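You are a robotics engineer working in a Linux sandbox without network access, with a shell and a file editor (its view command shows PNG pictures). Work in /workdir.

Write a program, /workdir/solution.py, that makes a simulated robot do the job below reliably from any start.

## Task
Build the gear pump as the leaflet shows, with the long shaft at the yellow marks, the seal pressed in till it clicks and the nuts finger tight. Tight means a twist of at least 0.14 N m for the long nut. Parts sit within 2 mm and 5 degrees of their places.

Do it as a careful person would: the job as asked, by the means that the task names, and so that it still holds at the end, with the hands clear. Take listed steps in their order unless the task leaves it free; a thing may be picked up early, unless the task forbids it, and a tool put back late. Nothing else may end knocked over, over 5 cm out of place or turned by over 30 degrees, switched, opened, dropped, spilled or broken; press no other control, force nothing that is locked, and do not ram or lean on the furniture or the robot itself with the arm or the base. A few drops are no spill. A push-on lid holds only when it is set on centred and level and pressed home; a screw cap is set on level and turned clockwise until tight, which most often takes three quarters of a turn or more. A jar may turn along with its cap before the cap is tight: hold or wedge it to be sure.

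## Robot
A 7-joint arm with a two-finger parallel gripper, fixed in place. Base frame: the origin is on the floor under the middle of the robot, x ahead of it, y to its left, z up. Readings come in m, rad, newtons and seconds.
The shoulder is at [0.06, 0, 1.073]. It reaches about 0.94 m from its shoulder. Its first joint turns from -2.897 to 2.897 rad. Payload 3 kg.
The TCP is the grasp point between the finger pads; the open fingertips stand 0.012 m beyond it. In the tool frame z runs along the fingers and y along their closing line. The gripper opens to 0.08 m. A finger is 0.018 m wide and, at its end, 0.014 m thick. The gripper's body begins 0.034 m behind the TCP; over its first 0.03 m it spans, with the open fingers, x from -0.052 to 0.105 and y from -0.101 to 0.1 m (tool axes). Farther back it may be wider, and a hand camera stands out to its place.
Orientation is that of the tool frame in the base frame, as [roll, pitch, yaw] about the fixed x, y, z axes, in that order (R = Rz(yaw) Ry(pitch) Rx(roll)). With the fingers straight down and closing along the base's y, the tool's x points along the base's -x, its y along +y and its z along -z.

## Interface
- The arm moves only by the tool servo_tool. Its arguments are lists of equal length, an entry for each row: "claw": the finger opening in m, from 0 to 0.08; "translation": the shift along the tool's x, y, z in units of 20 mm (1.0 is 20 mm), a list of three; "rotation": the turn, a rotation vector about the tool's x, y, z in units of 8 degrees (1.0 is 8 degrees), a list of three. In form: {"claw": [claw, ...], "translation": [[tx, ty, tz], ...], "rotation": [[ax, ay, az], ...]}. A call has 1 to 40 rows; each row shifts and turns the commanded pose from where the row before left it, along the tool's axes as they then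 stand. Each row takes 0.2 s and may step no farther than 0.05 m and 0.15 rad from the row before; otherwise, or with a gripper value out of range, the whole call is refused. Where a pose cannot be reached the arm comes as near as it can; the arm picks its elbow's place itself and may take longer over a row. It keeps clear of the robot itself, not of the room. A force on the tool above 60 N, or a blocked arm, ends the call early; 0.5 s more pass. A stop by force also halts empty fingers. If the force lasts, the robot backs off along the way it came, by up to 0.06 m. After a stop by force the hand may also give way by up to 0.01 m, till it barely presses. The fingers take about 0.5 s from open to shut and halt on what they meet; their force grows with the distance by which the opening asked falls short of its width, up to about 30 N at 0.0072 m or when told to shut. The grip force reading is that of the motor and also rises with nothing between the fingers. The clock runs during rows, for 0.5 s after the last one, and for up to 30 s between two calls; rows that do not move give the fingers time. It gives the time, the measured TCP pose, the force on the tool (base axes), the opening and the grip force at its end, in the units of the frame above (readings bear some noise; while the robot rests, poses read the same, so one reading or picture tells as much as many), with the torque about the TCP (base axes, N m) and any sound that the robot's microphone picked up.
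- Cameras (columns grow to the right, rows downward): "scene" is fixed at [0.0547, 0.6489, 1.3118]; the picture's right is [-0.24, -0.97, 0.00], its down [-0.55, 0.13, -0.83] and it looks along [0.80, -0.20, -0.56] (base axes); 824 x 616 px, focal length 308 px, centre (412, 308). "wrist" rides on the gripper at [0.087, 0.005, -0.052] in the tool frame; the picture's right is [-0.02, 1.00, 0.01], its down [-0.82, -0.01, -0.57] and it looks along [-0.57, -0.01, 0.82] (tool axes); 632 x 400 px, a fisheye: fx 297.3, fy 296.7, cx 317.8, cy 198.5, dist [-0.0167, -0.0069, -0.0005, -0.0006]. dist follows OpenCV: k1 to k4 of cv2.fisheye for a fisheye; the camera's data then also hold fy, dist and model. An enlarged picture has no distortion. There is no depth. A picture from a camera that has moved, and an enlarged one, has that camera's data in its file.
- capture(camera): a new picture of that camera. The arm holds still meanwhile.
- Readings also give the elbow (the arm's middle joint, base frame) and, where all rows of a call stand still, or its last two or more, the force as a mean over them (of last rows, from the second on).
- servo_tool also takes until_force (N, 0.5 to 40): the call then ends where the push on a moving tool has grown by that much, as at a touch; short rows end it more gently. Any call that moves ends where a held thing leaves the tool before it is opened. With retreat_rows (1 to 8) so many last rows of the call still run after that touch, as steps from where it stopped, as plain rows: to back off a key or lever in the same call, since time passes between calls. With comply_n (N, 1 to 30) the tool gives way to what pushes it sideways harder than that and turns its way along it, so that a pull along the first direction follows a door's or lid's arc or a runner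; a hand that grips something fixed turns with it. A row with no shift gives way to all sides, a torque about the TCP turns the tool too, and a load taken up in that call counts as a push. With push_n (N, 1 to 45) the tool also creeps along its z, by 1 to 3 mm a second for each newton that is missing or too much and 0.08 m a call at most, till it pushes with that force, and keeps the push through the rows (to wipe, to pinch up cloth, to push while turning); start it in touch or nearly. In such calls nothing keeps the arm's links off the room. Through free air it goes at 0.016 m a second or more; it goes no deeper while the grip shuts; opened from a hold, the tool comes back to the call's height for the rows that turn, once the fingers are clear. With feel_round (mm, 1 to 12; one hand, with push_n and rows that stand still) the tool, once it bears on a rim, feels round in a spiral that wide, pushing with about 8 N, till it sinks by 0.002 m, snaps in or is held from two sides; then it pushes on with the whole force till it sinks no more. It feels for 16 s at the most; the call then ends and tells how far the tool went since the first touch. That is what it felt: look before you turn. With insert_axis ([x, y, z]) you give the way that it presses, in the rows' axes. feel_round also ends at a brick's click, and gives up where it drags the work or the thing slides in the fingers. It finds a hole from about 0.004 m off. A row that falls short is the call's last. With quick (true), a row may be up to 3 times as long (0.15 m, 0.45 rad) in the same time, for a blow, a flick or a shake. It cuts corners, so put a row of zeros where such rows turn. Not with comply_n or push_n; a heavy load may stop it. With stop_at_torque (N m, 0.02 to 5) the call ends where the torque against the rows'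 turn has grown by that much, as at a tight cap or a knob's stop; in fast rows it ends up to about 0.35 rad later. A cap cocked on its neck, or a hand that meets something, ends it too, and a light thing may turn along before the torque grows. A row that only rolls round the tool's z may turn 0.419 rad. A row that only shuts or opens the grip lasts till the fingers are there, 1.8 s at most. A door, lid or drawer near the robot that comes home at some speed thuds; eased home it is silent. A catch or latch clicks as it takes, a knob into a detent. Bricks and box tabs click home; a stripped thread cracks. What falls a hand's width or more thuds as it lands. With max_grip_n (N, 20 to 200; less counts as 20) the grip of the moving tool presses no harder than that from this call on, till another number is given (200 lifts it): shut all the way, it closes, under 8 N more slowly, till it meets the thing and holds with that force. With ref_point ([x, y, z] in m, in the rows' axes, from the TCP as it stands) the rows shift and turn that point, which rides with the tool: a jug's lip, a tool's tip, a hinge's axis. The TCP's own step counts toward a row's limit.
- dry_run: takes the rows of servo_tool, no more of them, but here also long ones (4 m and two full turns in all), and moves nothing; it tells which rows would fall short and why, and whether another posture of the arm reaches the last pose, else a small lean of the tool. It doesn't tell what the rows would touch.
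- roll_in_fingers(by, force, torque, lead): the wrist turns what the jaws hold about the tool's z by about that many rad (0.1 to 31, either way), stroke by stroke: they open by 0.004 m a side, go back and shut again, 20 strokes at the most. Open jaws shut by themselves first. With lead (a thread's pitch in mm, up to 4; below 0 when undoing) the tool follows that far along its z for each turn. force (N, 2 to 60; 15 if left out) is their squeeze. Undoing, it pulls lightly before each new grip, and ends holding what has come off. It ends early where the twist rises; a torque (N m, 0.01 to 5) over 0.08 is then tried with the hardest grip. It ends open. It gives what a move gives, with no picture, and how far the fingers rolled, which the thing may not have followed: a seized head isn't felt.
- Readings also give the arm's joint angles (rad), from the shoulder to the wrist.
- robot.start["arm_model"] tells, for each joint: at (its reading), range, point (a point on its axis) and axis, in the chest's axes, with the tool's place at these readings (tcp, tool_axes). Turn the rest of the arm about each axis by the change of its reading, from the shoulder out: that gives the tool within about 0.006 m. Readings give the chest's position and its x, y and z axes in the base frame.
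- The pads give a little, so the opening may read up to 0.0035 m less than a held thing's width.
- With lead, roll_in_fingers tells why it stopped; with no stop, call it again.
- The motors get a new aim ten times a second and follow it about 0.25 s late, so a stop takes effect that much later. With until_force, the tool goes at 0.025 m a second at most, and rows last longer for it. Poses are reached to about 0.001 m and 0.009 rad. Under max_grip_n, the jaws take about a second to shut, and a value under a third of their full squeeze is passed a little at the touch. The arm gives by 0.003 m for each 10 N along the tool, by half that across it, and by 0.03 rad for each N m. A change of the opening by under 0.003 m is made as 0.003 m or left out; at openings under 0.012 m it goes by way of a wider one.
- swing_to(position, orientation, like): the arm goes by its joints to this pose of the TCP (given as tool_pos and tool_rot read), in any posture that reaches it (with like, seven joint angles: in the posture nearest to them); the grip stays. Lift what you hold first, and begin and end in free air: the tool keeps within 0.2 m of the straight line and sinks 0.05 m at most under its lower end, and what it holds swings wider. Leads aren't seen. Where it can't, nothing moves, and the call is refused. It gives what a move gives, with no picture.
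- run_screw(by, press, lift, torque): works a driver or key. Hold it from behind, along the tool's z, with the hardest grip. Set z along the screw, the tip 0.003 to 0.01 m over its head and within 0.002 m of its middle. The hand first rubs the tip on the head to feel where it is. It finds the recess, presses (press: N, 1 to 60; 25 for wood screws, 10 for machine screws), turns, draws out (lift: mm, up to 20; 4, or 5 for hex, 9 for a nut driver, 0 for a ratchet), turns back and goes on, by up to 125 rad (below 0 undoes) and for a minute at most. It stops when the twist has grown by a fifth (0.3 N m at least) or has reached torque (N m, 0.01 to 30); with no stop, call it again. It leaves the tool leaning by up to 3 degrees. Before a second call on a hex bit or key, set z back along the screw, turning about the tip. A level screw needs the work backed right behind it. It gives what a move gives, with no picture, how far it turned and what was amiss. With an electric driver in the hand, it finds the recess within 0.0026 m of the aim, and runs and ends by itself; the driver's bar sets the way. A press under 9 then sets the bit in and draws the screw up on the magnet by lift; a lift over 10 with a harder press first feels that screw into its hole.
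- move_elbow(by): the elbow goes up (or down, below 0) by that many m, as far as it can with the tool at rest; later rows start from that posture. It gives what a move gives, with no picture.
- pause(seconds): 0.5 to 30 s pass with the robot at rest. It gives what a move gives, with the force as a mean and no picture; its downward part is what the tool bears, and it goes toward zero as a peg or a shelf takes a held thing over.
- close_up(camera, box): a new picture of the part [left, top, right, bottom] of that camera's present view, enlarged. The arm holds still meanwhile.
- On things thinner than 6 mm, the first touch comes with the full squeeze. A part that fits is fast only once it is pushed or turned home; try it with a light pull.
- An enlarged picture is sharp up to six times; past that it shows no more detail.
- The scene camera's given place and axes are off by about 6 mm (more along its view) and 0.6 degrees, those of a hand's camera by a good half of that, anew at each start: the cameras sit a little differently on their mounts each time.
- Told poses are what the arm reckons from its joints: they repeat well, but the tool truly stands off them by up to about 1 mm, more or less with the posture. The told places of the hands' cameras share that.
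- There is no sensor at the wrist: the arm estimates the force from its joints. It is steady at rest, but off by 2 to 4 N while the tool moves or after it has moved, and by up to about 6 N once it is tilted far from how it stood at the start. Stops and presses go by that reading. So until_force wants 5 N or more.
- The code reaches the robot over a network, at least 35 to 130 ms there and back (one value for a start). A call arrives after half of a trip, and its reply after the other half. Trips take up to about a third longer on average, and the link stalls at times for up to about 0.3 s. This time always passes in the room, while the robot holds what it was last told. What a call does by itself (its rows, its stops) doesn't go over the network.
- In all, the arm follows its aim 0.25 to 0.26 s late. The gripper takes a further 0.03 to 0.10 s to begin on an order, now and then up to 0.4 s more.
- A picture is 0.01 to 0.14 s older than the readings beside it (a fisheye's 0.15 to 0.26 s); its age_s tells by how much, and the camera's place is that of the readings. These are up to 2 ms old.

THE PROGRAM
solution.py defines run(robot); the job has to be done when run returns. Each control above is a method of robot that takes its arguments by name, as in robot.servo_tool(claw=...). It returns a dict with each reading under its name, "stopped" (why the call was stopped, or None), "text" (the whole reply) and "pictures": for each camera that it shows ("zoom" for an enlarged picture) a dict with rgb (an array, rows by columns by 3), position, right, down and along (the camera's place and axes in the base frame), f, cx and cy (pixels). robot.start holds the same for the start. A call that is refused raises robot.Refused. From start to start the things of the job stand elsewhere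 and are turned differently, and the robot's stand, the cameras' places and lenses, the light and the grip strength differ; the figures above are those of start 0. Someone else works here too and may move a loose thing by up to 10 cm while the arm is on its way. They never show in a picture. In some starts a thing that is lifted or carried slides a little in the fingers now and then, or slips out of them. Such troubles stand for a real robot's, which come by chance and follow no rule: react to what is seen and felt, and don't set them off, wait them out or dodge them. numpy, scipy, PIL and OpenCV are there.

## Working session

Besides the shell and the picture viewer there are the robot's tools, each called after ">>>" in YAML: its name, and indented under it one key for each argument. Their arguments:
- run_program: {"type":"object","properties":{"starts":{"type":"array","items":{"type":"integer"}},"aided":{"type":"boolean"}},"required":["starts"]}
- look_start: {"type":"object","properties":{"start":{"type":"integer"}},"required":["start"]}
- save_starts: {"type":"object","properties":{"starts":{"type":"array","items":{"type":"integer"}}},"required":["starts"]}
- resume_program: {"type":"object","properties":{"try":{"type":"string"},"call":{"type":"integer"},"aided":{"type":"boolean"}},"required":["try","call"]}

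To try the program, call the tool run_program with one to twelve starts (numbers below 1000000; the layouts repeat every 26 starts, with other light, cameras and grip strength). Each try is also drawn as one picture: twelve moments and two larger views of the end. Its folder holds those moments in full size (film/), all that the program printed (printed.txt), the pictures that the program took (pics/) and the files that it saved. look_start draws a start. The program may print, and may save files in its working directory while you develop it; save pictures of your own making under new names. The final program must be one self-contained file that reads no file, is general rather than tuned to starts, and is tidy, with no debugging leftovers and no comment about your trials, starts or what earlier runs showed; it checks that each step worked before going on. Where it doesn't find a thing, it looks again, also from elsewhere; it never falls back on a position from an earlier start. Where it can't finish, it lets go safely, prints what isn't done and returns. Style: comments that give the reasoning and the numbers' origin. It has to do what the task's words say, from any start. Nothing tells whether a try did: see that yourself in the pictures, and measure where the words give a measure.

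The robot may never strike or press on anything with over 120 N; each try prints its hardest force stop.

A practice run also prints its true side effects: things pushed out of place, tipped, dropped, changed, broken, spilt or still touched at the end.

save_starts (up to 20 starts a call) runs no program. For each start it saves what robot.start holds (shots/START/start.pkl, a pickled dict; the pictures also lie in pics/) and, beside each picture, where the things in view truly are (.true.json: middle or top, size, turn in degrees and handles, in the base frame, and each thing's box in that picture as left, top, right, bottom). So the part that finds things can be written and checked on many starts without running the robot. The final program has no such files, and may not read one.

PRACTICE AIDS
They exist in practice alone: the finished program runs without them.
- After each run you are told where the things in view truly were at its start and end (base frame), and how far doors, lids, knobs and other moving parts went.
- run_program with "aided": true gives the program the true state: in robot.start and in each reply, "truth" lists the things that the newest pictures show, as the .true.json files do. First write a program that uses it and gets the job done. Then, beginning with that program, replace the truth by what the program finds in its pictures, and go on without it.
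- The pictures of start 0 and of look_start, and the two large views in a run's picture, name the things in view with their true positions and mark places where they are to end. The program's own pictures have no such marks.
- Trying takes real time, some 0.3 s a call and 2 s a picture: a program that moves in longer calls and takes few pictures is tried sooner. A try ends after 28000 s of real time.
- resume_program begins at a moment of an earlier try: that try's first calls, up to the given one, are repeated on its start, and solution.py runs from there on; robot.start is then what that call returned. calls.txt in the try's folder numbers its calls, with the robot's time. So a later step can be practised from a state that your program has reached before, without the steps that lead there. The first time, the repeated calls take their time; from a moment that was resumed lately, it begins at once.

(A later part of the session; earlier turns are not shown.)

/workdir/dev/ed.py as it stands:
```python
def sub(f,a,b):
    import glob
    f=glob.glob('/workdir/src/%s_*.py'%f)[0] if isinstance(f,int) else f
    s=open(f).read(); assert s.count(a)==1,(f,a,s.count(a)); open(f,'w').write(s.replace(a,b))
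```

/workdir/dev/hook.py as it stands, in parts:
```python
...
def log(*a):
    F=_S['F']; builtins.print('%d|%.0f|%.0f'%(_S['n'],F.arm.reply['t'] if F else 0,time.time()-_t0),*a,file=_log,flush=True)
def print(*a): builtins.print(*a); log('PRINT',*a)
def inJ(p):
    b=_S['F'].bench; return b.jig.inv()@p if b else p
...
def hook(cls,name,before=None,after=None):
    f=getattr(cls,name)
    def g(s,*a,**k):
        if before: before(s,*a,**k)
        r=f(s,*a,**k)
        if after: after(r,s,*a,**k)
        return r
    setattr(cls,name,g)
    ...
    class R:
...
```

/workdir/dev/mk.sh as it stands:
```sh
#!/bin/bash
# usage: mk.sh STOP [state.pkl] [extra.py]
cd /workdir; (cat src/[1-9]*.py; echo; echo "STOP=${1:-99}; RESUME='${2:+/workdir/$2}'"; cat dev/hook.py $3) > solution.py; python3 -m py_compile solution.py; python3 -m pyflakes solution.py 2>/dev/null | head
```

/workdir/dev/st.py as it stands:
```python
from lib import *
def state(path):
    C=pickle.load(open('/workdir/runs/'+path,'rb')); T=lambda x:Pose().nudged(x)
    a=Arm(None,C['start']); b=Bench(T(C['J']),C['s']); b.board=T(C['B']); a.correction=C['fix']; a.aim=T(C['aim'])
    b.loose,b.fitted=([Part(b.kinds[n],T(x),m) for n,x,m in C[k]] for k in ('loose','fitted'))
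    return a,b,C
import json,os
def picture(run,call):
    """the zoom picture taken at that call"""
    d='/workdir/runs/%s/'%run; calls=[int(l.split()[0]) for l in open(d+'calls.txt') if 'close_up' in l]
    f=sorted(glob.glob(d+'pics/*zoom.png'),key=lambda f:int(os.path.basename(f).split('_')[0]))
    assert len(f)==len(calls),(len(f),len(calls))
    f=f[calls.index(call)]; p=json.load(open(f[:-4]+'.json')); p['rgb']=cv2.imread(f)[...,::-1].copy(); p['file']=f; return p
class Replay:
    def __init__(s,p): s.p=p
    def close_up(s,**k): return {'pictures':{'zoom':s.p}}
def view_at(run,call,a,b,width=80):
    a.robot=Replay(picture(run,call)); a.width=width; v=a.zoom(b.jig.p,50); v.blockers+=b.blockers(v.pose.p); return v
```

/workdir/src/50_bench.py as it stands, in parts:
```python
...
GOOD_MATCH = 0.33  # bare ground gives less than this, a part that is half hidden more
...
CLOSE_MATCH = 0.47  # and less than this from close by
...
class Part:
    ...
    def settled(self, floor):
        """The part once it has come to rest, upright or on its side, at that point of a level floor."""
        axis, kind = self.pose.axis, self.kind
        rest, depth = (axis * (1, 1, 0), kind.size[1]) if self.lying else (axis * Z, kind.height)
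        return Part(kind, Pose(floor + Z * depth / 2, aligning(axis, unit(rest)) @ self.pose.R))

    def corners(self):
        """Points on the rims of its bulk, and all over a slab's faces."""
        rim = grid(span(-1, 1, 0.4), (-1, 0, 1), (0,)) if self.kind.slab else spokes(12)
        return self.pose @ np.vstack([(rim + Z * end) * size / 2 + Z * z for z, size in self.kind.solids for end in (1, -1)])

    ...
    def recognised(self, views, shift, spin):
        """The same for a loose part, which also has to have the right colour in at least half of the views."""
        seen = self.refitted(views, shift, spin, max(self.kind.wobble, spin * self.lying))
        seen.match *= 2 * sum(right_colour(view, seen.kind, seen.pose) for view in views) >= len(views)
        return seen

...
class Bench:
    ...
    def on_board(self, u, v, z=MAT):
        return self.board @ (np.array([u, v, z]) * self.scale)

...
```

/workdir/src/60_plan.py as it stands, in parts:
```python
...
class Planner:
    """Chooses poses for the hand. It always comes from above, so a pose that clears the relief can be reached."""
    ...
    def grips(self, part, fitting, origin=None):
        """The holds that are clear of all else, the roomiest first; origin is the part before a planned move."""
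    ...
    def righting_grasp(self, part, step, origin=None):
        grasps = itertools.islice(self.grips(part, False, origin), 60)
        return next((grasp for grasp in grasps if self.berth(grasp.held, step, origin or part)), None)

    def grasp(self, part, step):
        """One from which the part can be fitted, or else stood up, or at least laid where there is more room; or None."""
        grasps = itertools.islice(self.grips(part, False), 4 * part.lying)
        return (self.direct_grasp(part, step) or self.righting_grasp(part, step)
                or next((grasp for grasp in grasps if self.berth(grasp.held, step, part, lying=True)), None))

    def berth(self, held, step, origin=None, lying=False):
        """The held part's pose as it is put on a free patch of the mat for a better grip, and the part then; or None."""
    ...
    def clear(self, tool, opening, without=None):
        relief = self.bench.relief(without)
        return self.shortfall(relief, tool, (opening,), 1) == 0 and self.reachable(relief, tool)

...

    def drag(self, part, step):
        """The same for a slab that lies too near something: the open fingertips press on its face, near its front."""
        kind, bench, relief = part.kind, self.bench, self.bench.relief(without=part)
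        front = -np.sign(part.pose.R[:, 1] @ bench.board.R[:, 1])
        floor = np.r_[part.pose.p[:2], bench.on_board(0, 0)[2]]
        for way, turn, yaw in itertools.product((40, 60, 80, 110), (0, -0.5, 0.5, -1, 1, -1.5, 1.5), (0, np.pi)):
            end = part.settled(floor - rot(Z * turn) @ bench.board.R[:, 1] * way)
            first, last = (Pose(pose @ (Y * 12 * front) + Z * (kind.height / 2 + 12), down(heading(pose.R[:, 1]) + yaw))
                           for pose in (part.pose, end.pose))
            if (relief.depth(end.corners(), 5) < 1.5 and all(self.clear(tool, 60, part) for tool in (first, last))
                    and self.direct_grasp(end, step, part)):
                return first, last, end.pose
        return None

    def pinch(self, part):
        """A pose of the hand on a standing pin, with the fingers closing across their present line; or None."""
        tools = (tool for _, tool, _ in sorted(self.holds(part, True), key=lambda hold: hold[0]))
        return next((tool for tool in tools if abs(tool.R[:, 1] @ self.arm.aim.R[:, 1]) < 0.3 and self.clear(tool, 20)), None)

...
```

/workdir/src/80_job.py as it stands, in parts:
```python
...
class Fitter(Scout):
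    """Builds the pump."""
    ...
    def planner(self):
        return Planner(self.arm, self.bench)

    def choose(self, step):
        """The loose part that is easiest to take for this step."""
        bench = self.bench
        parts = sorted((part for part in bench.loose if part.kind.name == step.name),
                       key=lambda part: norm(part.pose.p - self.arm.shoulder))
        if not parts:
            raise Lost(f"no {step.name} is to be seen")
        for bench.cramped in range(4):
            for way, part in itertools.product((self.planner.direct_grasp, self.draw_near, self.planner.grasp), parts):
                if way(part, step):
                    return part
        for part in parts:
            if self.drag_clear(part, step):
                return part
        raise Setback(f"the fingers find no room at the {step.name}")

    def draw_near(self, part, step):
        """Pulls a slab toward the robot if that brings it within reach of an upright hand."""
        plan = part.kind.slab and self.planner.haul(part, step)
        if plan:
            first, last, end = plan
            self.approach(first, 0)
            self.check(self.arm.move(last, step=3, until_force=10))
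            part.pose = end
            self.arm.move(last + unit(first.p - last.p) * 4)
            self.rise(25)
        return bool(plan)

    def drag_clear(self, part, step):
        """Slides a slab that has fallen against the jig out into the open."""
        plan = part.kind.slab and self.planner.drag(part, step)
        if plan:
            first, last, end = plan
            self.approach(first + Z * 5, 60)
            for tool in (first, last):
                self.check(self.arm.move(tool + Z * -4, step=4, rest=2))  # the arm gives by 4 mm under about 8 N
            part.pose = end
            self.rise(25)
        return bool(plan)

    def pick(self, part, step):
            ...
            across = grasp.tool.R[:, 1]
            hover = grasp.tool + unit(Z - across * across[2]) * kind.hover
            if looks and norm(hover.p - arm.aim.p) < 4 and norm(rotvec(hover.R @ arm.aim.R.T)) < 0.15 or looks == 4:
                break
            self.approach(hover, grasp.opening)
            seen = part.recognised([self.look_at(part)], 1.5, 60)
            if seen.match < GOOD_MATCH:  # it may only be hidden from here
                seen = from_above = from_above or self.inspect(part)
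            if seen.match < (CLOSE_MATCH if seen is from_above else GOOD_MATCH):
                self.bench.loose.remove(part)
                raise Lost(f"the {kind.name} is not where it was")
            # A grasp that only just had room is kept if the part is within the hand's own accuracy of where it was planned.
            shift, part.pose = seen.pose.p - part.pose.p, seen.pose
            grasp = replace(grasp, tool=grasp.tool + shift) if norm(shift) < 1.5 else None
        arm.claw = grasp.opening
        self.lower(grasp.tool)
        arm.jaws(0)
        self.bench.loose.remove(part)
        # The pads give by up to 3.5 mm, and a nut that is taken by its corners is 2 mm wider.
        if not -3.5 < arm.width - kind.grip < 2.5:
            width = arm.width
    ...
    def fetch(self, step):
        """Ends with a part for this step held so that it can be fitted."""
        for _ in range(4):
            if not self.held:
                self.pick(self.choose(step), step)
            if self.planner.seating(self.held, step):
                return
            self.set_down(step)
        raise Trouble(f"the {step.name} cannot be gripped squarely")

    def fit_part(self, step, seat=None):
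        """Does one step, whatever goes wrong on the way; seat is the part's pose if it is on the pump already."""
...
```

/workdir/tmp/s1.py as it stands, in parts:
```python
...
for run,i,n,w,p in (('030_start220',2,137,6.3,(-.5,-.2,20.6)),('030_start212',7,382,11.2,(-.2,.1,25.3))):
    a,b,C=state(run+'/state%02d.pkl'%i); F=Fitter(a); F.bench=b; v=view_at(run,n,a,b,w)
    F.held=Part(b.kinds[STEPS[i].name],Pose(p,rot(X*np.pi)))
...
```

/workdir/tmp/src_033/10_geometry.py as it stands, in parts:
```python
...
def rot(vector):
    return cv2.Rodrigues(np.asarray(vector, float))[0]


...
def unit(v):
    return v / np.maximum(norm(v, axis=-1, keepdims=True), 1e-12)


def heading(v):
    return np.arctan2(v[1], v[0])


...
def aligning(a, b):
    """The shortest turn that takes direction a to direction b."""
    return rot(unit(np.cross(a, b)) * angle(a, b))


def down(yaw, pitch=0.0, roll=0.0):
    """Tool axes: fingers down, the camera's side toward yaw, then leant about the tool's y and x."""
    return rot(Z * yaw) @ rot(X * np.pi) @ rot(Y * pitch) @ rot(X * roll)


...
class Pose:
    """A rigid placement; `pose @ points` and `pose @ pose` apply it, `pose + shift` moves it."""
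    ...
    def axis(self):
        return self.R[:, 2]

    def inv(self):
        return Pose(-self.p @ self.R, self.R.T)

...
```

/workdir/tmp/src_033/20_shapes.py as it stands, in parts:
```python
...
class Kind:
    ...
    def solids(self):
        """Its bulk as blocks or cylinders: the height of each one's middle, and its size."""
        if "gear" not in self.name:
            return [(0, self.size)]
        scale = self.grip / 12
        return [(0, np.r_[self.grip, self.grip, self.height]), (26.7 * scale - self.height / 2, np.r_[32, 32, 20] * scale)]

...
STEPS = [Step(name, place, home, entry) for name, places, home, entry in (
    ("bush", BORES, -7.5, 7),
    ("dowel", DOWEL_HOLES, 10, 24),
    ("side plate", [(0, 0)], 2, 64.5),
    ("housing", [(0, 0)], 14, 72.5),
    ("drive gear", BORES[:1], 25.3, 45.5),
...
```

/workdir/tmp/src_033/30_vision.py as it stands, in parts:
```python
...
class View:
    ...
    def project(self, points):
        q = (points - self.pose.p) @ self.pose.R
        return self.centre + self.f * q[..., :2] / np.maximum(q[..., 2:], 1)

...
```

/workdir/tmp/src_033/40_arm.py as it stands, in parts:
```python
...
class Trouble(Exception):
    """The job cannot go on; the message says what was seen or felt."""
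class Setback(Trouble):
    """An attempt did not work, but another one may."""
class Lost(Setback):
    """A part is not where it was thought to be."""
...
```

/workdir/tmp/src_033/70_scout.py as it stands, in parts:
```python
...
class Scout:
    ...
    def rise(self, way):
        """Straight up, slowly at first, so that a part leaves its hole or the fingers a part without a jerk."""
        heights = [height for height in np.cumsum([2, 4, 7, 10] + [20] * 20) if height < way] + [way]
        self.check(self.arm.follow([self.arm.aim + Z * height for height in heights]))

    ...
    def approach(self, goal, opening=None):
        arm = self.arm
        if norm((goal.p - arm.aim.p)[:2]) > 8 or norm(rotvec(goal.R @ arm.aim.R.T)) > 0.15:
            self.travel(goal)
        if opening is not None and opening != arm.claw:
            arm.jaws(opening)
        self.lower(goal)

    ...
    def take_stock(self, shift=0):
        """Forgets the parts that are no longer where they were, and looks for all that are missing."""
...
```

```bash
cd /workdir; dev/lg 033_start298 | awk -F'|' '$1>=220 && $1<=284' | cut -c1-150; sed -n 224,284p runs/033_start298/calls.txt | awk '{printf "%s:%s ", $1,$NF}' | cut -c1-1500; head -3 runs/033_start298/calls.txt
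```

```text
220|310|511 DROP dowel at [0.7 -83 95.9]
221|310|513 ! servo_tool None heard: thud [1.2 -69.7 116.9] [-1.3, 0.6, 0.8] 0.0126
223|314|514 PRINT dowel: the dowel slipped out of the fingers; trying again
259|352|562 see dowel 0.22 d [-1 -1.2 1.4][-223 27 0] J [-347.8 -147.2 8.1]
265|362|570 see dowel 0.11 d [-5 -8 -4.5][0 0 0] J [372.8 -190.2 -8.1]
271|380|581 see dowel 0.24 d [-6.9 -1 -0][0 0 0] J [217.5 -111.4 -3]
277|398|592 see dowel 0.24 d [-7.1 -0.8 -0.1][0 0 0] J [217.2 -111.5 -2.9]
283|423|627 see dowel 0.56 d [-0.2 1.1 0.4][0 0 0] J [-22.7 -73.7 -35.9]
283|423|627 stock [('sid', 0.89, ([-295., 11., -30])), ('hou', 0.89, ([57., -168., -30])), ('sid', 0.89, ([-164., 11., -31])), ('cov', 0.87, ([-362., 
283|423|627 TRUE [(([1., 20., 10]), 0), (([-23., -74., -36]), 90)] MINE [(([-23., -74., -36]), 90, 0.49)]
283|423|643 PRINT dowel: the fingers find no room at the dowel; trying again
224:swing_to 225:servo_tool 226:close_up 227:close_up 228:swing_to 229:servo_tool 230:close_up 231:close_up 232:close_up 233:close_up 234:swing_to 235:servo_tool 236:close_up 237:close_up 238:close_up 239:close_up 240:close_up 241:close_up 242:swing_to 243:servo_tool 244:close_up 245:close_up 246:close_up 247:close_up 248:close_up 249:close_up 250:swing_to 251:servo_tool 252:close_up 253:close_up 254:swing_to 255:servo_tool 256:close_up 257:swing_to 258:servo_tool 259:close_up 260:swing_to 261:servo_tool 262:close_up 263:swing_to 264:servo_tool 265:close_up 266:swing_to 267:servo_tool 268:close_up 269:swing_to 270:servo_tool 271:close_up 272:swing_to 273:servo_tool 274:close_up 275:swing_to 276:servo_tool 277:close_up 278:swing_to 279:servo_tool 280:close_up 281:swing_to 282:servo_tool 283:close_up 284:swing_to 
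1 1.0 s servo_tool
2 2.4 s swing_to
3 3.8 s pause
```

```bash
cd /workdir; cat > dev/t033.py <<'E'
from st import *
for run,st_,c0 in (('298',3,223),('288',3,190),('295',3,259),('307',6,286)):
    run='033_start'+run; a,b,C=state(run+'/state%02d.pkl'%st_); d='/workdir/runs/%s/'%run; step=STEPS[st_]
    calls=[c for c in (int(l.split()[0]) for l in open(d+'calls.txt') if 'close_up' in l) if c>c0][:32]
    V=[view_at(run,c,a,b) for c in calls]; S=Fitter(a); S.bench=b; S.survey=lambda shift:V[:20]; b.loose=[p for p in b.loose if p.kind.name!=step.name]; old=list(b.loose)
    def inspect(part):
        for i in range(20,len(V)-1,2):
            if norm(V[i].project(part.pose.p)-V[i].size/2)<80:
                r=part.recognised(V[i:i+2],2.5,200); print('  insp %.2f>%.2f f %.0f'%(part.match,r.match,V[i].f),(b.jig.inv()@r.pose.p).round()); return r
        print('  no views %.2f'%part.match,(b.jig.inv()@part.pose.p).round()); return replace(part,match=0.2)
    S.inspect=inspect; S.take_stock(); P=S.planner
    for p in b.loose:
        if p not in old:
            t=time.time(); g=P.grasp(p,step); r=None
            if g: r=P.berth(g.held,step,p) or P.berth(g.held,step,p,True); r=r and ((b.jig.inv()@r[1].pose.p).round(),(b.jig.R.T@r[1].pose.axis).round(2))
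            print(run,p.kind.name,'%.2f'%p.match,(b.jig.inv()@p.pose.p).round(),(b.jig.R.T@p.pose.axis).round(2),g and g.tool.axis.round(2),r,'%.0fs'%(time.time()-t),flush=True)
E
time (TO=300 dev/py dev/t033.py)
```

```text
 insp 0.44>0.00 f 1515 [-348 -147 8]
 insp 0.41>0.00 f 1505 [371 -189 -11]
 insp 0.40>0.24 f 1484 [218 -111 -3]
 insp 0.39>0.24 f 1484 [218 -111 -3]
 insp 0.52>0.56 f 1484 [-23 -74 -36]
033_start298 dowel 0.49 [-23 -74 -36] [0.95 -0.33 -0.01] None None 1s
 insp 0.43>0.00 f 1460 [-70 -8 -2]
 insp 0.37>0.30 f 1458 [361 -178 -4]
 insp 0.37>0.00 f 1458 [363 -176 -6]
 insp 0.36>0.00 f 1551 [-66 -202 3]
 insp 0.53>0.57 f 1429 [-40 -99 -37]
033_start288 dowel 0.50 [-40 -99 -37] [-0.44 0.9 0.02] [-0.04 -0.05 -1 ] (array([203., -203., -36]), array([-0.32, -0.95, 0 ])) 4s
 insp 0.48>0.46 f 1257 [-176 -121 6]
 insp 0.41>0.30 f 1243 [372 -167 -5]
 insp 0.38>0.35 f 1257 [-134 -123 8]
 insp 0.37>0.34 f 1233 [196 -116 -6]
 insp 0.53>0.61 f 1225 [271 -1 -18]
033_start295 dowel 0.54 [271 -1 -18] [0.99 -0.06 -0.1 ] [0.27 -0.3 -0.91] (array([59., -191., -38]), array([0.98, 0.2 , 0 ])) 4s
 insp 0.45>0.41 f 1204 [87 -1 -17]
 insp 0.42>0.35 f 1193 [7 -225 -18]
 insp 0.41>0.26 f 1216 [-40 52 -28]
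 insp 0.39>0.38 f 1207 [-307 -52 -28]
033_start307 drive gear 0.41 [87 -1 -17] [-0.99 0.02 0.15] None None 1s
real	1m34.301s
user	1m33.840s
sys	0m0.548s
```

```bash
cd /workdir; cat > tmp/e.py <<'E'
from ed import sub
s=open('/workdir/src/60_plan.py').read(); a=s.index('    def drag(self'); b=s.index('    def pinch(self')
sub(60,s[a:b],'''    def drag(self, part, opening):
        """The same for a part that lies too near something: the fingertips rest on it, on a slab near its front."""
        kind, bench, relief = part.kind, self.bench, self.bench.relief(without=part)
        (z, size), front = kind.solids[-1], -bench.board.R[:, 1]
        spot = Z * z + Y * 12 * kind.slab * np.sign(part.pose.R[:, 1] @ front)
        if part.lying:  # any way but lengthwise it would roll from under the fingers
            depth, along = size[1], unit(part.pose.axis * (1, 1, 0))
            directions = along, -along
        else:
            depth, along = kind.height, part.pose.R[:, 0] if kind.slab else bench.board.R[:, 0]
            directions = [rot(Z * turn) @ front for turn in (0, -0.5, 0.5, -1, 1, -1.57, 1.57)]
        floor = np.r_[part.pose.p[:2], bench.on_board(0, 0)[2]]
        for way, direction, yaw in itertools.product((30, 55, 80, 110), directions, (np.pi / 2, -np.pi / 2)):
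            middle, end = (part.settled(floor + direction * way * share) for share in (0.5, 1))
            first, last = (Pose(pose @ spot + Z * (depth / 2 + 12), down(heading(along) + yaw)) for pose in (part.pose, end.pose))
            # Halfway it may still be on what it leans on now, but it must not meet anything higher.
            then, now = (relief.depth(there.corners(), 0) for there in (middle, part.settled(floor)))
            if then < now + 1.5 and relief.depth(end.corners(), 3) < 1.5 and all(self.clear(tool, opening, part) for tool in (first, last)):
                if any(self.grips(end, not end.lying, part)):
                    return first, last, end.pose
        return None

''')
sub(80,'''    def drag_clear(self, part, step):
        """Slides a slab that has fallen against the jig out into the open."""
        plan = part.kind.slab and self.planner.drag(part, step)
        if plan:
            first, last, end = plan
            self.approach(first + Z * 5, 60)
''','''    def drag_clear(self, part):
        """Slides a part that has fallen against something out into the open."""
        opening = 60 * part.kind.slab
        plan = self.planner.drag(part, opening)
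        if plan:
            first, last, end = plan
            self.approach(first + Z * 5, opening)
''')
sub(80,"if self.drag_clear(part, step):","if self.drag_clear(part):")
E
dev/py tmp/e.py; cat > dev/t033b.py <<'E'
from st import *
for run,st_,p,ax,yaw in (('298',3,(-23,-74,-36),(.95,-.33,0),0),('307',6,(87,-1,-20),(-.98,0,.2),0),('286',5,(-11,-96,-32),(0,0,1),-.1),('290',8,(-40,-72,-27),(0,-.28,.96),-.35),('293',8,(-37,-91,-38),(0,0,1),0)):
    a,b,C=state('033_start'+run+'/state%02d.pkl'%st_); step=STEPS[st_]; b.loose=[q for q in b.loose if q.kind.name!=step.name]
    part=Part(b.kinds[step.name],b.jig@Pose(p,aligning(Z,unit(np.array(ax,float)))@rot(Z*yaw))); b.loose.append(part); t=time.time()
    r=Planner(a,b).drag(part,60*part.kind.slab); print(run,r and [(b.jig.inv()@x.p).round() for x in r],'%.0fs'%(time.time()-t))
E
TO=200 dev/py dev/t033b.py
```

```text
298 [array([-23., -74., -20]), array([5., -84., -20]), array([5., -84., -36])] 1s
307 None 0s
286 [array([-12., -108., -10]), array([34., -138., -10]), array([35., -126., -32])] 1s
290 [array([-44., -83., -16]), array([-44., -163., -26]), array([-40., -152., -40])] 1s
293 [array([-37., -103., -24]), array([-37., -158., -25]), array([-37., -146., -39])] 2s
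```

```bash
cd /workdir; for p in 286:404 290:334 293:343 298:223 288:190 295:259; do sed -n "${p#*:}p" runs/033_start${p%:*}/calls.txt; done; cat > dev/res033.py <<'E'

_run2=run
def run(robot):
    global RESUME
    for s,st,c in (('286',5,404),('290',4,334),('293',4,343),('298',3,223),('288',3,190),('295',3,259)):
        t=float(open('/workdir/runs/033_start%s/calls.txt'%s).read().split('\n')[c-1].split()[1])
        if abs(t-robot.start['t'])<4: RESUME='/workdir/runs/033_start%s/state%02d.pkl'%(s,st)
    _run2(robot)
def _only(r,F,*a,**k): F.bench.loose=[p for p in F.bench.loose if not(p.kind.name=='side plate' and inJ(p.pose.p)[0]<-280)]
hook(Scout,'take_stock',after=_only)
def experiment(F,C):
    st=STEPS[C['i']]; F.arm.aim=F.arm.pose; F.arm.claw=0.0
    F.bench.loose=[p for p in F.bench.loose if p.kind.name!=st.name]
    hook(Fitter,'drag_clear',lambda *a:_S.update(V=1),lambda *a:_S.update(V=0))
    F.fit_part(st); log('DONE')
E
dev/mk.sh 99 "" dev/res033.py
```

```text
404 539.0 s servo_tool
334 516.0 s servo_tool
343 434.7 s servo_tool
223 313.6 s servo_tool
190 292.2 s servo_tool
259 350.1 s servo_tool
```

>>> resume_program:
  try: "033_start293"
  call: 343

```text
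start 293: the program ran to its end; ended at 590 s after 103 calls; force stops 0; side effects: the hand isn't clear of gp dowel0; picture: runs/034_start293/film.png
truly, at the start (base frame, m): drive gear middle [0.831, 0.234, 0.795], turned -51.0 degrees; idler gear middle [0.866, 0.191, 0.784], turned -51.0 degrees; journal bush middle [0.79, 0.043, 0.762], turned 43.0 degrees; dowel pin middle [0.902, 0.147, 0.779], turned -91.0 degrees; side plate middle [0.628, 0.494, 0.765], turned -51.0 degrees; journal bush middle [0.842, 0.091, 0.762], turned -123.0 degrees; dowel pin middle [0.914, 0.093, 0.779], turned 109.0 degrees; side plate middle [0.542, 0.6, 0.765], turned -51.0 degrees; gear housing middle [0.52, 0.443, 0.765], turned 114.0 degrees; pump front cover middle [0.397, 0.382, 0.766], turned 155.0 degrees; thick washer middle [0.385, 0.492, 0.765], turned 120.0 degrees; thick washer middle [0.417, 0.452, 0.765], turned 127.0 degrees; thick washer middle [0.449, 0.413, 0.765], turned -40.0 degrees; thick washer middle [0.48, 0.373, 0.765], turned -57.0 degrees; shaft seal middle [0.837, 0.036, 0.761], turned 115.0 degrees; long nut middle [0.66, 0.155, 0.763], turned 48.0 degrees
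truly, at the end (base frame, m): drive gear middle [0.831, 0.235, 0.795], turned -51.0 degrees; journal bush middle [0.717, 0.364, 0.79], turned -2.0 degrees; dowel pin middle [0.742, 0.367, 0.806], turned -67.0 degrees; side plate middle [0.726, 0.354, 0.799], turned -51.0 degrees; journal bush middle [0.734, 0.343, 0.79], turned -13.0 degrees; dowel pin middle [0.709, 0.34, 0.806], turned 128.0 degrees; side plate middle [0.542, 0.6, 0.765], turned -51.0 degrees; gear housing middle [0.52, 0.443, 0.765], turned 114.0 degrees; pump front cover middle [0.397, 0.382, 0.766], turned 155.0 degrees; thick washer middle [0.385, 0.492, 0.765], turned 120.0 degrees; thick washer middle [0.417, 0.452, 0.765], turned 127.0 degrees; thick washer middle [0.449, 0.413, 0.765], turned -40.0 degrees; thick washer middle [0.48, 0.373, 0.765], turned -57.0 degrees; long nut middle [0.66, 0.155, 0.763], turned 48.0 degrees; long nut middle [0.72, 0.015, 0.763], turned -170.0 degrees; long nut middle [0.741, -0.013, 0.763], turned -40.0 degrees
side plate: no side plate is to be seen; trying again
```

>>> resume_program:
  try: "033_start298"
  call: 223

```text
start 298: the program ran to its end; ended at 903 s after 359 calls; force stops 0; side effects: the hand isn't clear of gp dowel1; picture: runs/035_start298/film.png
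truly, at the start (base frame, m): drive gear middle [0.779, 0.16, 0.787], turned -50.0 degrees; idler gear middle [0.814, 0.118, 0.777], turned -50.0 degrees; journal bush middle [0.572, 0.237, 0.756], turned -123.0 degrees; dowel pin middle [0.849, 0.076, 0.772], turned 70.0 degrees; side plate middle [0.58, 0.407, 0.759], turned -50.0 degrees; journal bush middle [0.873, 0.092, 0.756], turned -43.0 degrees; dowel pin middle [0.89, 0.011, 0.772], turned -77.0 degrees; side plate middle [0.496, 0.509, 0.759], turned -50.0 degrees; gear housing middle [0.583, 0.123, 0.759], turned -2.0 degrees; pump front cover middle [0.361, 0.484, 0.76], turned -143.0 degrees; thick washer middle [0.346, 0.401, 0.759], turned -52.0 degrees; thick washer middle [0.378, 0.365, 0.759], turned 121.0 degrees; thick washer middle [0.407, 0.327, 0.759], turned 148.0 degrees; thick washer middle [0.44, 0.291, 0.759], turned 119.0 degrees; shaft seal middle [0.799, -0.043, 0.754], turned -115.0 degrees; long nut middle [0.609, 0.009, 0.756], turned -159.0 degrees
truly, at the end (base frame, m): drive gear middle [0.779, 0.16, 0.787], turned -50.0 degrees; idler gear middle [0.814, 0.118, 0.777], turned -50.0 degrees; journal bush middle [0.668, 0.283, 0.782], turned 171.0 degrees; dowel pin middle [0.692, 0.286, 0.799], turned 80.0 degrees; side plate middle [0.58, 0.407, 0.759], turned -50.0 degrees; journal bush middle [0.684, 0.264, 0.782], turned -123.0 degrees; dowel pin middle [0.471, 0.214, 0.772], turned -154.0 degrees; side plate middle [0.496, 0.509, 0.759], turned -50.0 degrees; gear housing middle [0.583, 0.123, 0.759], turned -2.0 degrees; pump front cover middle [0.361, 0.484, 0.76], turned -143.0 degrees; thick washer middle [0.346, 0.401, 0.759], turned -52.0 degrees; thick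 washer middle [0.378, 0.365, 0.759], turned 121.0 degrees; thick washer middle [0.407, 0.327, 0.759], turned 148.0 degrees; thick washer middle [0.44, 0.291, 0.759], turned 119.0 degrees; shaft seal middle [0.799, -0.043, 0.754], turned -115.0 degrees; long nut middle [0.742, 0.034, 0.756], turned 133.0 degrees
dowel: no dowel is to be seen; trying again
dowel: the dowel is not where it was; trying again
dowel: the dowel is not where it was; trying again
CRASH
```

```bash
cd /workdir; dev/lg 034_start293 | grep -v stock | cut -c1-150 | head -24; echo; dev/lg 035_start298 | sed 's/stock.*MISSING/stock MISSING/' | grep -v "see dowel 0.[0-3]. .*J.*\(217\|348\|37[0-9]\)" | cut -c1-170
```

```text
330|436|450 STEP 4 side plate
330|436|450 PRINT side plate: no side plate is to be seen; trying again
362|456|503 V swing_to 0 [-36.4 -102.6 86.9] [-0.5, 1.6, 1.0] [0.01, -0.02, 0.13] 0.08 0.1 q7 -0.22
363|478|504 V servo_tool 3 [-36.4 -102.5 86.8] [-0.6, 1.7, 1.0] [0.02, -0.02, 0.13] 0.0602 0.0 q7 -0.22
364|479|507 V servo_tool 24 [-36.5 -102.6 -20.8] [-1.9, 1.7, 0.6] [-0.06, -0.23, 0.09] 0.0602 0.1 q7 -0.21
365|484|514 V servo_tool 5 [-36.2 -101.9 -24.7] [-5.2, -1.1, 10.4] [0.01, -0.11, 0.1] 0.0602 0.0 q7 -0.21
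366|486|530 V servo_tool 10 [-50 -126 -24.6] [0.2, -0.2, 8.2] [0.3, -0.03, -0.1] 0.0598 0.0 q7 -0.20
367|488|535 V servo_tool 5 [-50.8 -129.3 -5.3] [-1.0, 0.2, -0.8] [-0.03, -0.13, -0.07] 0.0602 0.0 q7 -0.19
367|490|535 pick [-51.4 -117 -38.9]
372|501|543 see side plate 0.13 d [-1.4 -4.8 3.2][0 0 23] J [-50.2 -112.1 -35.7]
379|513|551 see side plate 0.83 d [-7.8 -9.9 -0][0 1 -1] J [-44.1 -106.7 -39]
383|523|558 see side plate 0.67 d [-0.1 -0.1 0.3][0 -1 0] J [-44.1 -106.6 -38.7]
388|531|580 see side plate 0.60 d [-0.6 -0.3 0.5][0 -3 2] J [-44.1 -106.9 -7.3]
388|531|581 see side plate 0.60 d [-0.6 -0.3 0.5][0 -3 2] J [-44.1 -106.9 -7.3]
388|531|581 held [30.6 -0.3 10.3] [3 -0 -1000] w 56.3 35.3
388|531|581 set_down
392|539|592 see side plate 0.61 d [-0 0 -0][0 0 0] J [-29.2 -204.1 -19.5]
396|544|603 press [-59.2 -199.6 -28.2] left -0.5 0.9/-1 -0.5/-1 -0.5/-1
398|546|609 pick [-28.9 -204.2 -38.9]
403|555|614 see side plate 0.69 d [0.3 -0.3 0.1][-1 0 4] J [-29.2 -203.9 -38.8]
408|561|634 see side plate 0.56 d [-0.1 -0.2 0.5][-2 -3 4] J [-29.1 -204.3 -7.3]
408|561|634 see side plate 0.56 d [-0.1 -0.2 0.5][-2 -3 4] J [-29.1 -204.3 -7.2]
408|561|634 held [0.1 -0.2 10.2] [3 2 -1000] w 56.3 35.4
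413|567|643 jig 0.72 [0.1 0.1 0.1][0 0 0]

209|315|241 STEP 3 dowel
209|315|241 PRINT dowel: no dowel is to be seen; trying again
245|351|282 see dowel 0.33 d [-10.7 -4.5 -1.9][144 -175 1] J [218.4 -109.3 -3]
257|366|292 see dowel 0.31 d [-3.6 -3.5 1.4][0 0 0] J [-247.4 -13.9 -4]
263|371|296 see dowel 0.17 d [2.9 4.4 -1.8][41 40 0] J [-69.3 -10.5 -2.4]
269|389|317 see dowel 0.51 d [0 2.1 0.7][0 1 0] J [-22.7 -73.8 -35.5]
275|395|321 see dowel 0.26 d [0.2 -0.9 0.6][0 0 0] J [-52.5 33 -22.2]
281|402|326 see dowel 0.49 d [-1 -8.1 0.2][0 1 0] J [-22.3 -73.8 -35.2]
287|407|330 see dowel 0.49 d [-2.9 -6.7 -3.7][0 0 0] J [-22.9 -73.8 -34.6]
287|407|330 stock MISSING []
288|407|358 V swing_to 0 [-22.5 -73 84.9] [0.8, 1.2, -1.5] [-0.01, -0.02, -0.19] 0.0798 0.1 q7 0.07
289|430|359 V servo_tool 3 [-22.4 -73.1 84.9] [0.7, 1.0, -1.5] [0.01, -0.02, -0.18] 0.0 18.6 q7 0.07
290|432|361 V servo_tool 22 [-22.7 -73.4 -15.6] [-0.5, 1.3, -1.4] [-0.28, -0.13, 0.24] 0.0 17.9 q7 0.07
291|436|365 V servo_tool 5 [-22.5 -73.3 -19.9] [-0.9, -0.5, 6.7] [-0.08, -0.13, -0.1] 0.0 18.3 q7 0.07
292|438|375 V servo_tool 10 [2.5 -81.6 -19.9] [-4.0, 8.2, 8.9] [-0.16, -0.08, -0.03] 0.0 18.1 q7 0.02
293|441|379 V servo_tool 5 [6.2 -84.1 0.8] [-0.8, 1.8, 0.2] [-0.16, 0.05, -0.23] 0.0 18.2 q7 0.02
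293|442|379 pick [5.5 -83.9 -35.6]
298|464|402 see dowel 0.22 d [1.8 -1.7 -0][0 0 0] J [6.1 -82.2 -37.2]
305|475|409 see dowel 0.31 d [1.7 -0.7 -7.2][0 0 0] J [-0.7 -79.8 -36.2]
305|475|409 PRINT dowel: the dowel is not where it was; trying again
341|516|454 see dowel 0.31 d [-5.6 -5.7 -2.1][76 -288 0] J [233.7 -191.5 -3.6]
347|526|460 see dowel 0.22 d [-0.1 -0.2 1.1][-223 20 0] J [-347.7 -147.3 7.5]
353|532|465 see dowel 0.15 d [-5.3 -3.6 -1.3][0 0 0] J [-68.1 -8.6 -1.7]
359|544|472 see dowel 0.02 d [-0.2 1.5 0.4][0 0 0] J [161.5 -210.7 -2.7]
365|566|495 see dowel 0.52 d [-0 -0.4 -0.3][0 0 0] J [-7.2 -77.5 -36.3]
371|571|499 see dowel 0.50 d [1 -7.4 -0.8][0 0 0] J [-7 -78 -34]
377|576|503 see dowel 0.50 d [0.8 -6.9 -0.7][0 0 0] J [-7.1 -78.2 -33.6]
377|576|503 stock MISSING []
378|576|535 V swing_to 0 [-7.1 -77.6 84.9] [-1.0, 0.1, -0.8] [0.06, -0.04, -0.24] 0.0801 0.0 q7 0.04
379|600|535 V servo_tool 3 [-7.1 -77.6 84.9] [-1.1, 0.1, -1.0] [0.06, -0.05, -0.23] 0.0 28.3 q7 0.04
380|601|538 V servo_tool 23 [-7.1 -77.6 -16] [-1.3, 1.5, -0.4] [-0.05, -0.25, -0.02] 0.0 28.2 q7 0.04
381|606|543 V servo_tool 5 [-6.4 -75.7 -20] [-0.2, 1.8, 7.8] [-0.22, -0.01, -0.13] 0.0 28.0 q7 0.04
382|608|555 V servo_tool 10 [18.8 -85.9 -19.9] [-5.0, 7.6, 7.9] [0.01, -0.07, 0.02] 0.0 27.9 q7 -0.02
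383|611|558 V servo_tool 5 [21.7 -88.5 0.3] [-0.6, 0.5, -1.3] [-0.33, -0.13, -0.22] 0.0 27.9 q7 -0.01
383|612|558 pick [21 -87.6 -35.6]
388|624|567 see dowel 0.23 d [2.6 -1.2 -2][0 0 0] J [20 -84.5 -36.8]
395|636|574 see dowel 0.26 d [2.6 -0.2 -6.6][0 0 0] J [15.7 -83 -35.8]
395|636|574 PRINT dowel: the dowel is not where it was; trying again
437|677|621 see dowel 0.20 d [0.3 -1.3 1.2][-216 -30 0] J [-346.8 -140.1 7.3]
449|690|631 see dowel 0.20 d [-10.1 -0.1 0.5][-46 -28 0] J [-51.3 26.8 -9.9]
455|707|651 see dowel 0.52 d [-0.4 -2 -0.9][0 0 0] J [6.4 -79.8 -35.9]
461|712|655 see dowel 0.35 d [-2.4 0.9 -1.8][0 0 0] J [22.6 -36.1 -18.1]
467|717|659 see dowel 0.34 d [-1.4 -2.9 -1.3][0 0 0] J [2.8 -35.7 -22.2]
467|717|659 stock MISSING []
467|717|662 pick [6.4 -79.8 -35.9]
471|734|673 see dowel 0.49 d [-0.1 -1.7 -1.4][0 0 0] J [5.1 -79.4 -37.6]
476|743|697 see dowel 0.60 d [2 -0.3 -1.4][-17 69 0] J [4.4 -79.7 -3.4]
476|743|698 see dowel 0.61 d [1 -0.3 -1.2][-19 125 0] J [4.6 -79.8 -4.5]
476|743|698 held [11.6 0.5 18.8] [-831 -17 -556] w 6.2 35.8
476|743|698 set_down
480|753|707 see dowel 0.58 d [0 0.1 -0][0 0 0] J [-83 -197 -15.6]
480|753|707 see dowel 0.58 d [0 0.1 0][0 0 0] J [-83 -197 -15.6]
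484|758|711 press [-64.4 -200.8 -23.3] left 0.2 1.6/-2 0.2/-1 0.3/-1
486|761|714 pick [-84.1 -197.1 -35.6]
490|770|721 see dowel 0.40 d [-0.1 -0.2 1.3][0 0 0] J [-82.8 -197.2 -35.6]
495|783|731 see dowel 0.53 d [-0.2 0.1 0.1][0 0 0] J [-82.7 -197.3 -35.8]
500|792|743 see dowel 0.39 d [-0.6 0.8 -0.4][0 0 0] J [-81.5 -197.5 -5.2]
500|792|744 see dowel 0.38 d [-1 0.8 -0.9][0 0 0] J [-80.9 -197.6 -5.6]
500|792|744 held [-15.4 0.9 12.1] [997 -0 -71] w 6.2 36.2
500|792|744 set_down
502|796|748 see dowel 0.36 d [0.1 -0 0.2][0 0 0] J [-83.3 -198 -15.7]
502|796|748 see dowel 0.35 d [0.6 -0.8 0.8][0 0 0] J [-84.1 -198.7 -15.2]
510|805|768 press [-100.1 -195.3 -26.9] left 1.1 2.9/0 1.8/0 1.1/2 1.1/6 1.1/6 1.1/8 1.0/0
512|808|772 pick [-84.1 -197.1 -35.6]
516|818|779 see dowel 0.43 d [-2.1 -1.5 0.7][0 0 0] J [-85.1 -198.5 -37.7]
521|832|790 see dowel 0.52 d [2 -0.2 -0.8][0 0 0] J [-84.3 -198.9 -35.6]
526|842|804 see dowel 0.37 d [-0.7 0.8 0.5][0 0 0] J [-84.3 -199.2 -3.6]
526|842|804 see dowel 0.39 d [-1.9 0.8 -1.1][0 0 0] J [-82.8 -199.5 -4.7]
526|842|804 held [-14.6 0.9 12.1] [998 -0 -71] w 6.2 36.1
526|842|804 set_down
528|845|809 see dowel 0.38 d [-0.2 0 -0.3][0 0 0] J [-83.5 -197.9 -15.5]
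528|845|809 see dowel 0.35 d [-0.3 -0.8 -0.4][0 0 0] J [-83.5 -198.7 -15.6]
536|854|832 press [-99.8 -195.4 -26.4] left 1.7 4.3/1 2.6/1 1.7/2 1.7/5 1.7/6 1.7/7 1.7/1
538|857|837 pick [-84.1 -197.1 -35.6]
542|868|845 see dowel 0.42 d [0.1 -1.4 0.4][0 0 0] J [-84.8 -198.4 -35.5]
547|876|857 see dowel 0.56 d [1.3 -0.6 -0.2][0 0 0] J [-85.1 -198.5 -1.9]
547|876|857 see dowel 0.56 d [1.3 -0.6 -0.2][0 0 0] J [-85.1 -198.4 -1.9]
547|876|857 held [4.3 0.8 22.4] [-682 0 -732] w 6.2 36.4
547|876|857 set_down
548|878|859 REFUSED swing_to it found no way there; nothing moved
556|891|871 see dowel 0.57 d [-0 -0.1 -0][0 0 0] J [-84.2 -198.1 3]
556|891|871 see dowel 0.55 d [-0 0.1 -0][0 0 0] J [-84 -198 3]
564|900|894 press [-79.1 -208.2 0.6] left 1.3 3.8/0 1.5/-0 1.2/2 1.2/6 1.1/8 1.3/6 1.3/2
566|902|900 Traceback (most recent call last):
 File "solution.py", line 1876, in run
 if 'experiment' in globals(): return experiment(F,C)
 ~~~~~~~~~~^^^^^
 File "solution.py", line 1897, in experiment
 F.fit_part(st); log('DONE')
 ~~~~~~~~~~^^^^
 File "solution.py", line 1820, in g
 r=f(s,*a,**k)
 File "solution.py", line 1753, in fit_part
 self.fetch(step)
 ~~~~~~~~~~^^^^^^
 File "solution.py", line 1740, in fetch
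 raise Trouble(f"the {step.name} cannot be gripped squarely")
<run_path>.Trouble: the dowel cannot be gripped squarely

566|902|900 END
```

```bash
cd /workdir; cat > tmp/e.py <<'E'
from ed import sub
sub(60,"grasps = itertools.islice(self.grips(part, False, origin), 60)","grasps = itertools.islice(self.grips(part, False, origin), 150)")
s=open('/workdir/src/60_plan.py').read(); a=s.index('        floor = np.r_[part.pose.p[:2], bench.on_board(0, 0)[2]]\n'); b=s.index('    def pinch(self')
sub(60,s[a:b],'''        floor = np.r_[part.pose.p[:2], bench.on_board(0, 0)[2]]
        for way, direction, yaw in itertools.product((25, 50, 75, 100), directions, (np.pi / 2, -np.pi / 2)):
            now, then, goal = (part.settled(floor + direction * far) for far in (0, 30, way))
            first, last = (Pose(pose @ spot + Z * (depth / 2 + 12), down(heading(along) + yaw)) for pose in (part.pose, then.pose))
            last = last + direction * 18  # the pads hold no better than the mat, so the part lags behind them
            # After one stroke it may still be on what it leans on now, but it must not meet anything higher.
            if (relief.depth(then.corners(), 0) < relief.depth(now.corners(), 0) + 1.5 and relief.depth(goal.corners(), 3) < 1.5
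                    and all(self.clear(tool, opening, part) for tool in (first, last)) and any(self.grips(goal, not goal.lying, part))):
                return first, last, then.pose
        return None

''')
sub(80,'''        raise Trouble(f"the {step.name} cannot be gripped squarely")''','''        raise Setback(f"the {step.name} cannot be gripped squarely")''')
sub(80,'''        for bench.cramped in range(4):
            for way, part in itertools.product((self.planner.direct_grasp, self.draw_near, self.planner.grasp), parts):
                if way(part, step):
                    return part
        for part in parts:
            if self.drag_clear(part):
                return part
''','''        for _ in range(4):
            for bench.cramped in range(4):
                for way, part in itertools.product((self.planner.direct_grasp, self.draw_near, self.planner.grasp), parts):
                    if way(part, step):
                        return part
            if not any(map(self.drag_clear, parts)):
                break
''')
sub(80,'''            part.pose = end
            self.rise(25)
        return bool(plan)

    def pick(''','''            part.pose = end
            self.rise(25)
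            part.pose = self.vouch(part, self.inspect(part), CLOSE_MATCH)
        return bool(plan)

    def vouch(self, part, seen, least):
        """The pose in which a loose part was seen; it is struck off if it matched less well than that."""
        if seen.match < least:
            self.bench.loose.remove(part)
            raise Lost(f"the {part.kind.name} is not where it was")
        return seen.pose

    def pick(''')
sub(80,'''            if seen.match < (CLOSE_MATCH if seen is from_above else GOOD_MATCH):
                self.bench.loose.remove(part)
                raise Lost(f"the {kind.name} is not where it was")
''','''            pose = self.vouch(part, seen, CLOSE_MATCH if seen is from_above else GOOD_MATCH)
''')
sub(80,"shift, part.pose = seen.pose.p - part.pose.p, seen.pose","shift, part.pose = pose.p - part.pose.p, pose")
E
dev/py tmp/e.py; TO=200 dev/py dev/t033b.py; dev/mk.sh 99 "" dev/res033.py
```

```text
298 [array([-23., -74., -20]), array([22., -90., -20]), array([5., -84., -36])] 1s
307 None 0s
286 [array([-12., -108., -10]), array([28., -134., -10]), array([14., -112., -32])] 1s
290 [array([-44., -83., -16]), array([-44., -131., -26]), array([-40., -102., -40])] 1s
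293 [array([-37., -103., -24]), array([-37., -151., -25]), array([-37., -121., -39])] 2s
```

>>> resume_program:
  try: "033_start290"
  call: 334

```text
start 290: the program ran to its end; ended at 793 s after 183 calls; force stops 0; side effects: the hand isn't clear of gp dowel1; picture: runs/036_start290/film.png
truly, at the start (base frame, m): drive gear middle [0.828, 0.257, 0.792], turned -51.0 degrees; idler gear middle [0.833, 0.129, 0.779], turned 176.0 degrees; journal bush middle [0.537, 0.357, 0.759], turned -163.0 degrees; dowel pin middle [0.879, 0.156, 0.776], turned 114.0 degrees; side plate middle [0.622, 0.519, 0.763], turned -51.0 degrees; journal bush middle [0.721, 0.176, 0.759], turned 94.0 degrees; dowel pin middle [0.936, 0.123, 0.776], turned -121.0 degrees; side plate middle [0.536, 0.627, 0.763], turned -51.0 degrees; gear housing middle [0.456, 0.521, 0.763], turned -61.0 degrees; pump front cover middle [0.315, 0.542, 0.764], turned 147.0 degrees; thick washer middle [0.377, 0.517, 0.763], turned -51.0 degrees; thick washer middle [0.407, 0.477, 0.763], turned 126.0 degrees; thick washer middle [0.443, 0.438, 0.763], turned -61.0 degrees; thick washer middle [0.474, 0.396, 0.763], turned 112.0 degrees; shaft seal middle [0.879, 0.079, 0.758], turned -126.0 degrees; long nut middle [0.751, 0.211, 0.76], turned 147.0 degrees
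truly, at the end (base frame, m): drive gear middle [0.828, 0.257, 0.792], turned -51.0 degrees; idler gear middle [0.833, 0.129, 0.779], turned 176.0 degrees; journal bush middle [0.713, 0.388, 0.787], turned 71.0 degrees; dowel pin middle [0.738, 0.391, 0.804], turned 153.0 degrees; side plate middle [0.722, 0.378, 0.796], turned -51.0 degrees; journal bush middle [0.73, 0.367, 0.787], turned -23.0 degrees; dowel pin middle [0.705, 0.364, 0.804], turned -118.0 degrees; side plate middle [0.536, 0.627, 0.763], turned -51.0 degrees; gear housing middle [0.456, 0.521, 0.763], turned -61.0 degrees; pump front cover middle [0.315, 0.542, 0.764], turned 147.0 degrees; thick washer middle [0.377, 0.517, 0.763], turned -51.0 degrees; thick washer middle [0.407, 0.477, 0.763], turned 126.0 degrees; thick washer middle [0.474, 0.396, 0.763], turned 112.0 degrees; shaft seal middle [0.878, 0.079, 0.758], turned -126.0 degrees; long nut middle [0.751, 0.211, 0.76], turned 147.0 degrees; long nut middle [0.763, 0.156, 0.76], turned -10.0 degrees
side plate: no side plate is to be seen; trying again
side plate: the side plate is not where it was; trying again
side plate: the side plate is not where it was; trying again
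```

>>> resume_program:
  try: "033_start286"
  call: 404

```text
start 286: the program ran to its end; ended at 790 s after 160 calls; force stops 0; side effects: the hand isn't clear of gp dowel1; picture: runs/037_start286/film.png
truly, at the start (base frame, m): drive gear middle [0.784, 0.354, 0.79], turned -50.0 degrees; idler gear middle [0.821, 0.309, 0.779], turned -50.0 degrees; journal bush middle [0.694, 0.167, 0.757], turned -76.0 degrees; dowel pin middle [0.853, 0.239, 0.774], turned 159.0 degrees; side plate middle [0.572, 0.617, 0.76], turned -50.0 degrees; journal bush middle [0.642, 0.135, 0.757], turned -178.0 degrees; side plate middle [0.483, 0.725, 0.76], turned -50.0 degrees; gear housing middle [0.374, 0.648, 0.76], turned -27.0 degrees; pump front cover middle [0.493, 0.434, 0.761], turned -61.0 degrees; thick washer middle [0.324, 0.611, 0.76], turned 121.0 degrees; thick washer middle [0.357, 0.572, 0.76], turned -68.0 degrees; thick washer middle [0.391, 0.533, 0.76], turned -56.0 degrees; thick washer middle [0.424, 0.493, 0.76], turned 108.0 degrees; shaft seal middle [0.782, 0.26, 0.755], turned 153.0 degrees; long nut middle [0.55, 0.26, 0.757], turned 143.0 degrees; long nut middle [0.658, 0.18, 0.757], turned -46.0 degrees
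truly, at the end (base frame, m): drive gear middle [0.784, 0.354, 0.79], turned -50.0 degrees; idler gear middle [0.821, 0.309, 0.779], turned -50.0 degrees; journal bush middle [0.684, 0.464, 0.785], turned 169.0 degrees; dowel pin middle [0.691, 0.488, 0.802], turned 177.0 degrees; side plate middle [0.675, 0.474, 0.794], turned -50.0 degrees; journal bush middle [0.666, 0.485, 0.785], turned 131.0 degrees; dowel pin middle [0.658, 0.461, 0.802], turned 109.0 degrees; side plate middle [0.483, 0.724, 0.76], turned -50.0 degrees; gear housing middle [0.675, 0.475, 0.806], turned -50.0 degrees; pump front cover middle [0.474, 0.426, 0.761], turned -85.0 degrees; shaft seal middle [0.782, 0.26, 0.755], turned 153.0 degrees; long nut middle [0.55, 0.26, 0.757], turned 143.0 degrees; long nut middle [0.658, 0.18, 0.757], turned -46.0 degrees; long nut middle [0.742, 0.223, 0.757], turned 79.0 degrees; long nut middle [0.672, 0.102, 0.757], turned 38.0 degrees; pump rear cover middle [0.675, 0.475, 0.802], turned -50.0 degrees
housing: no housing is to be seen; trying again
housing: the housing is not where it was; trying again
housing: the housing is not where it was; trying again
```

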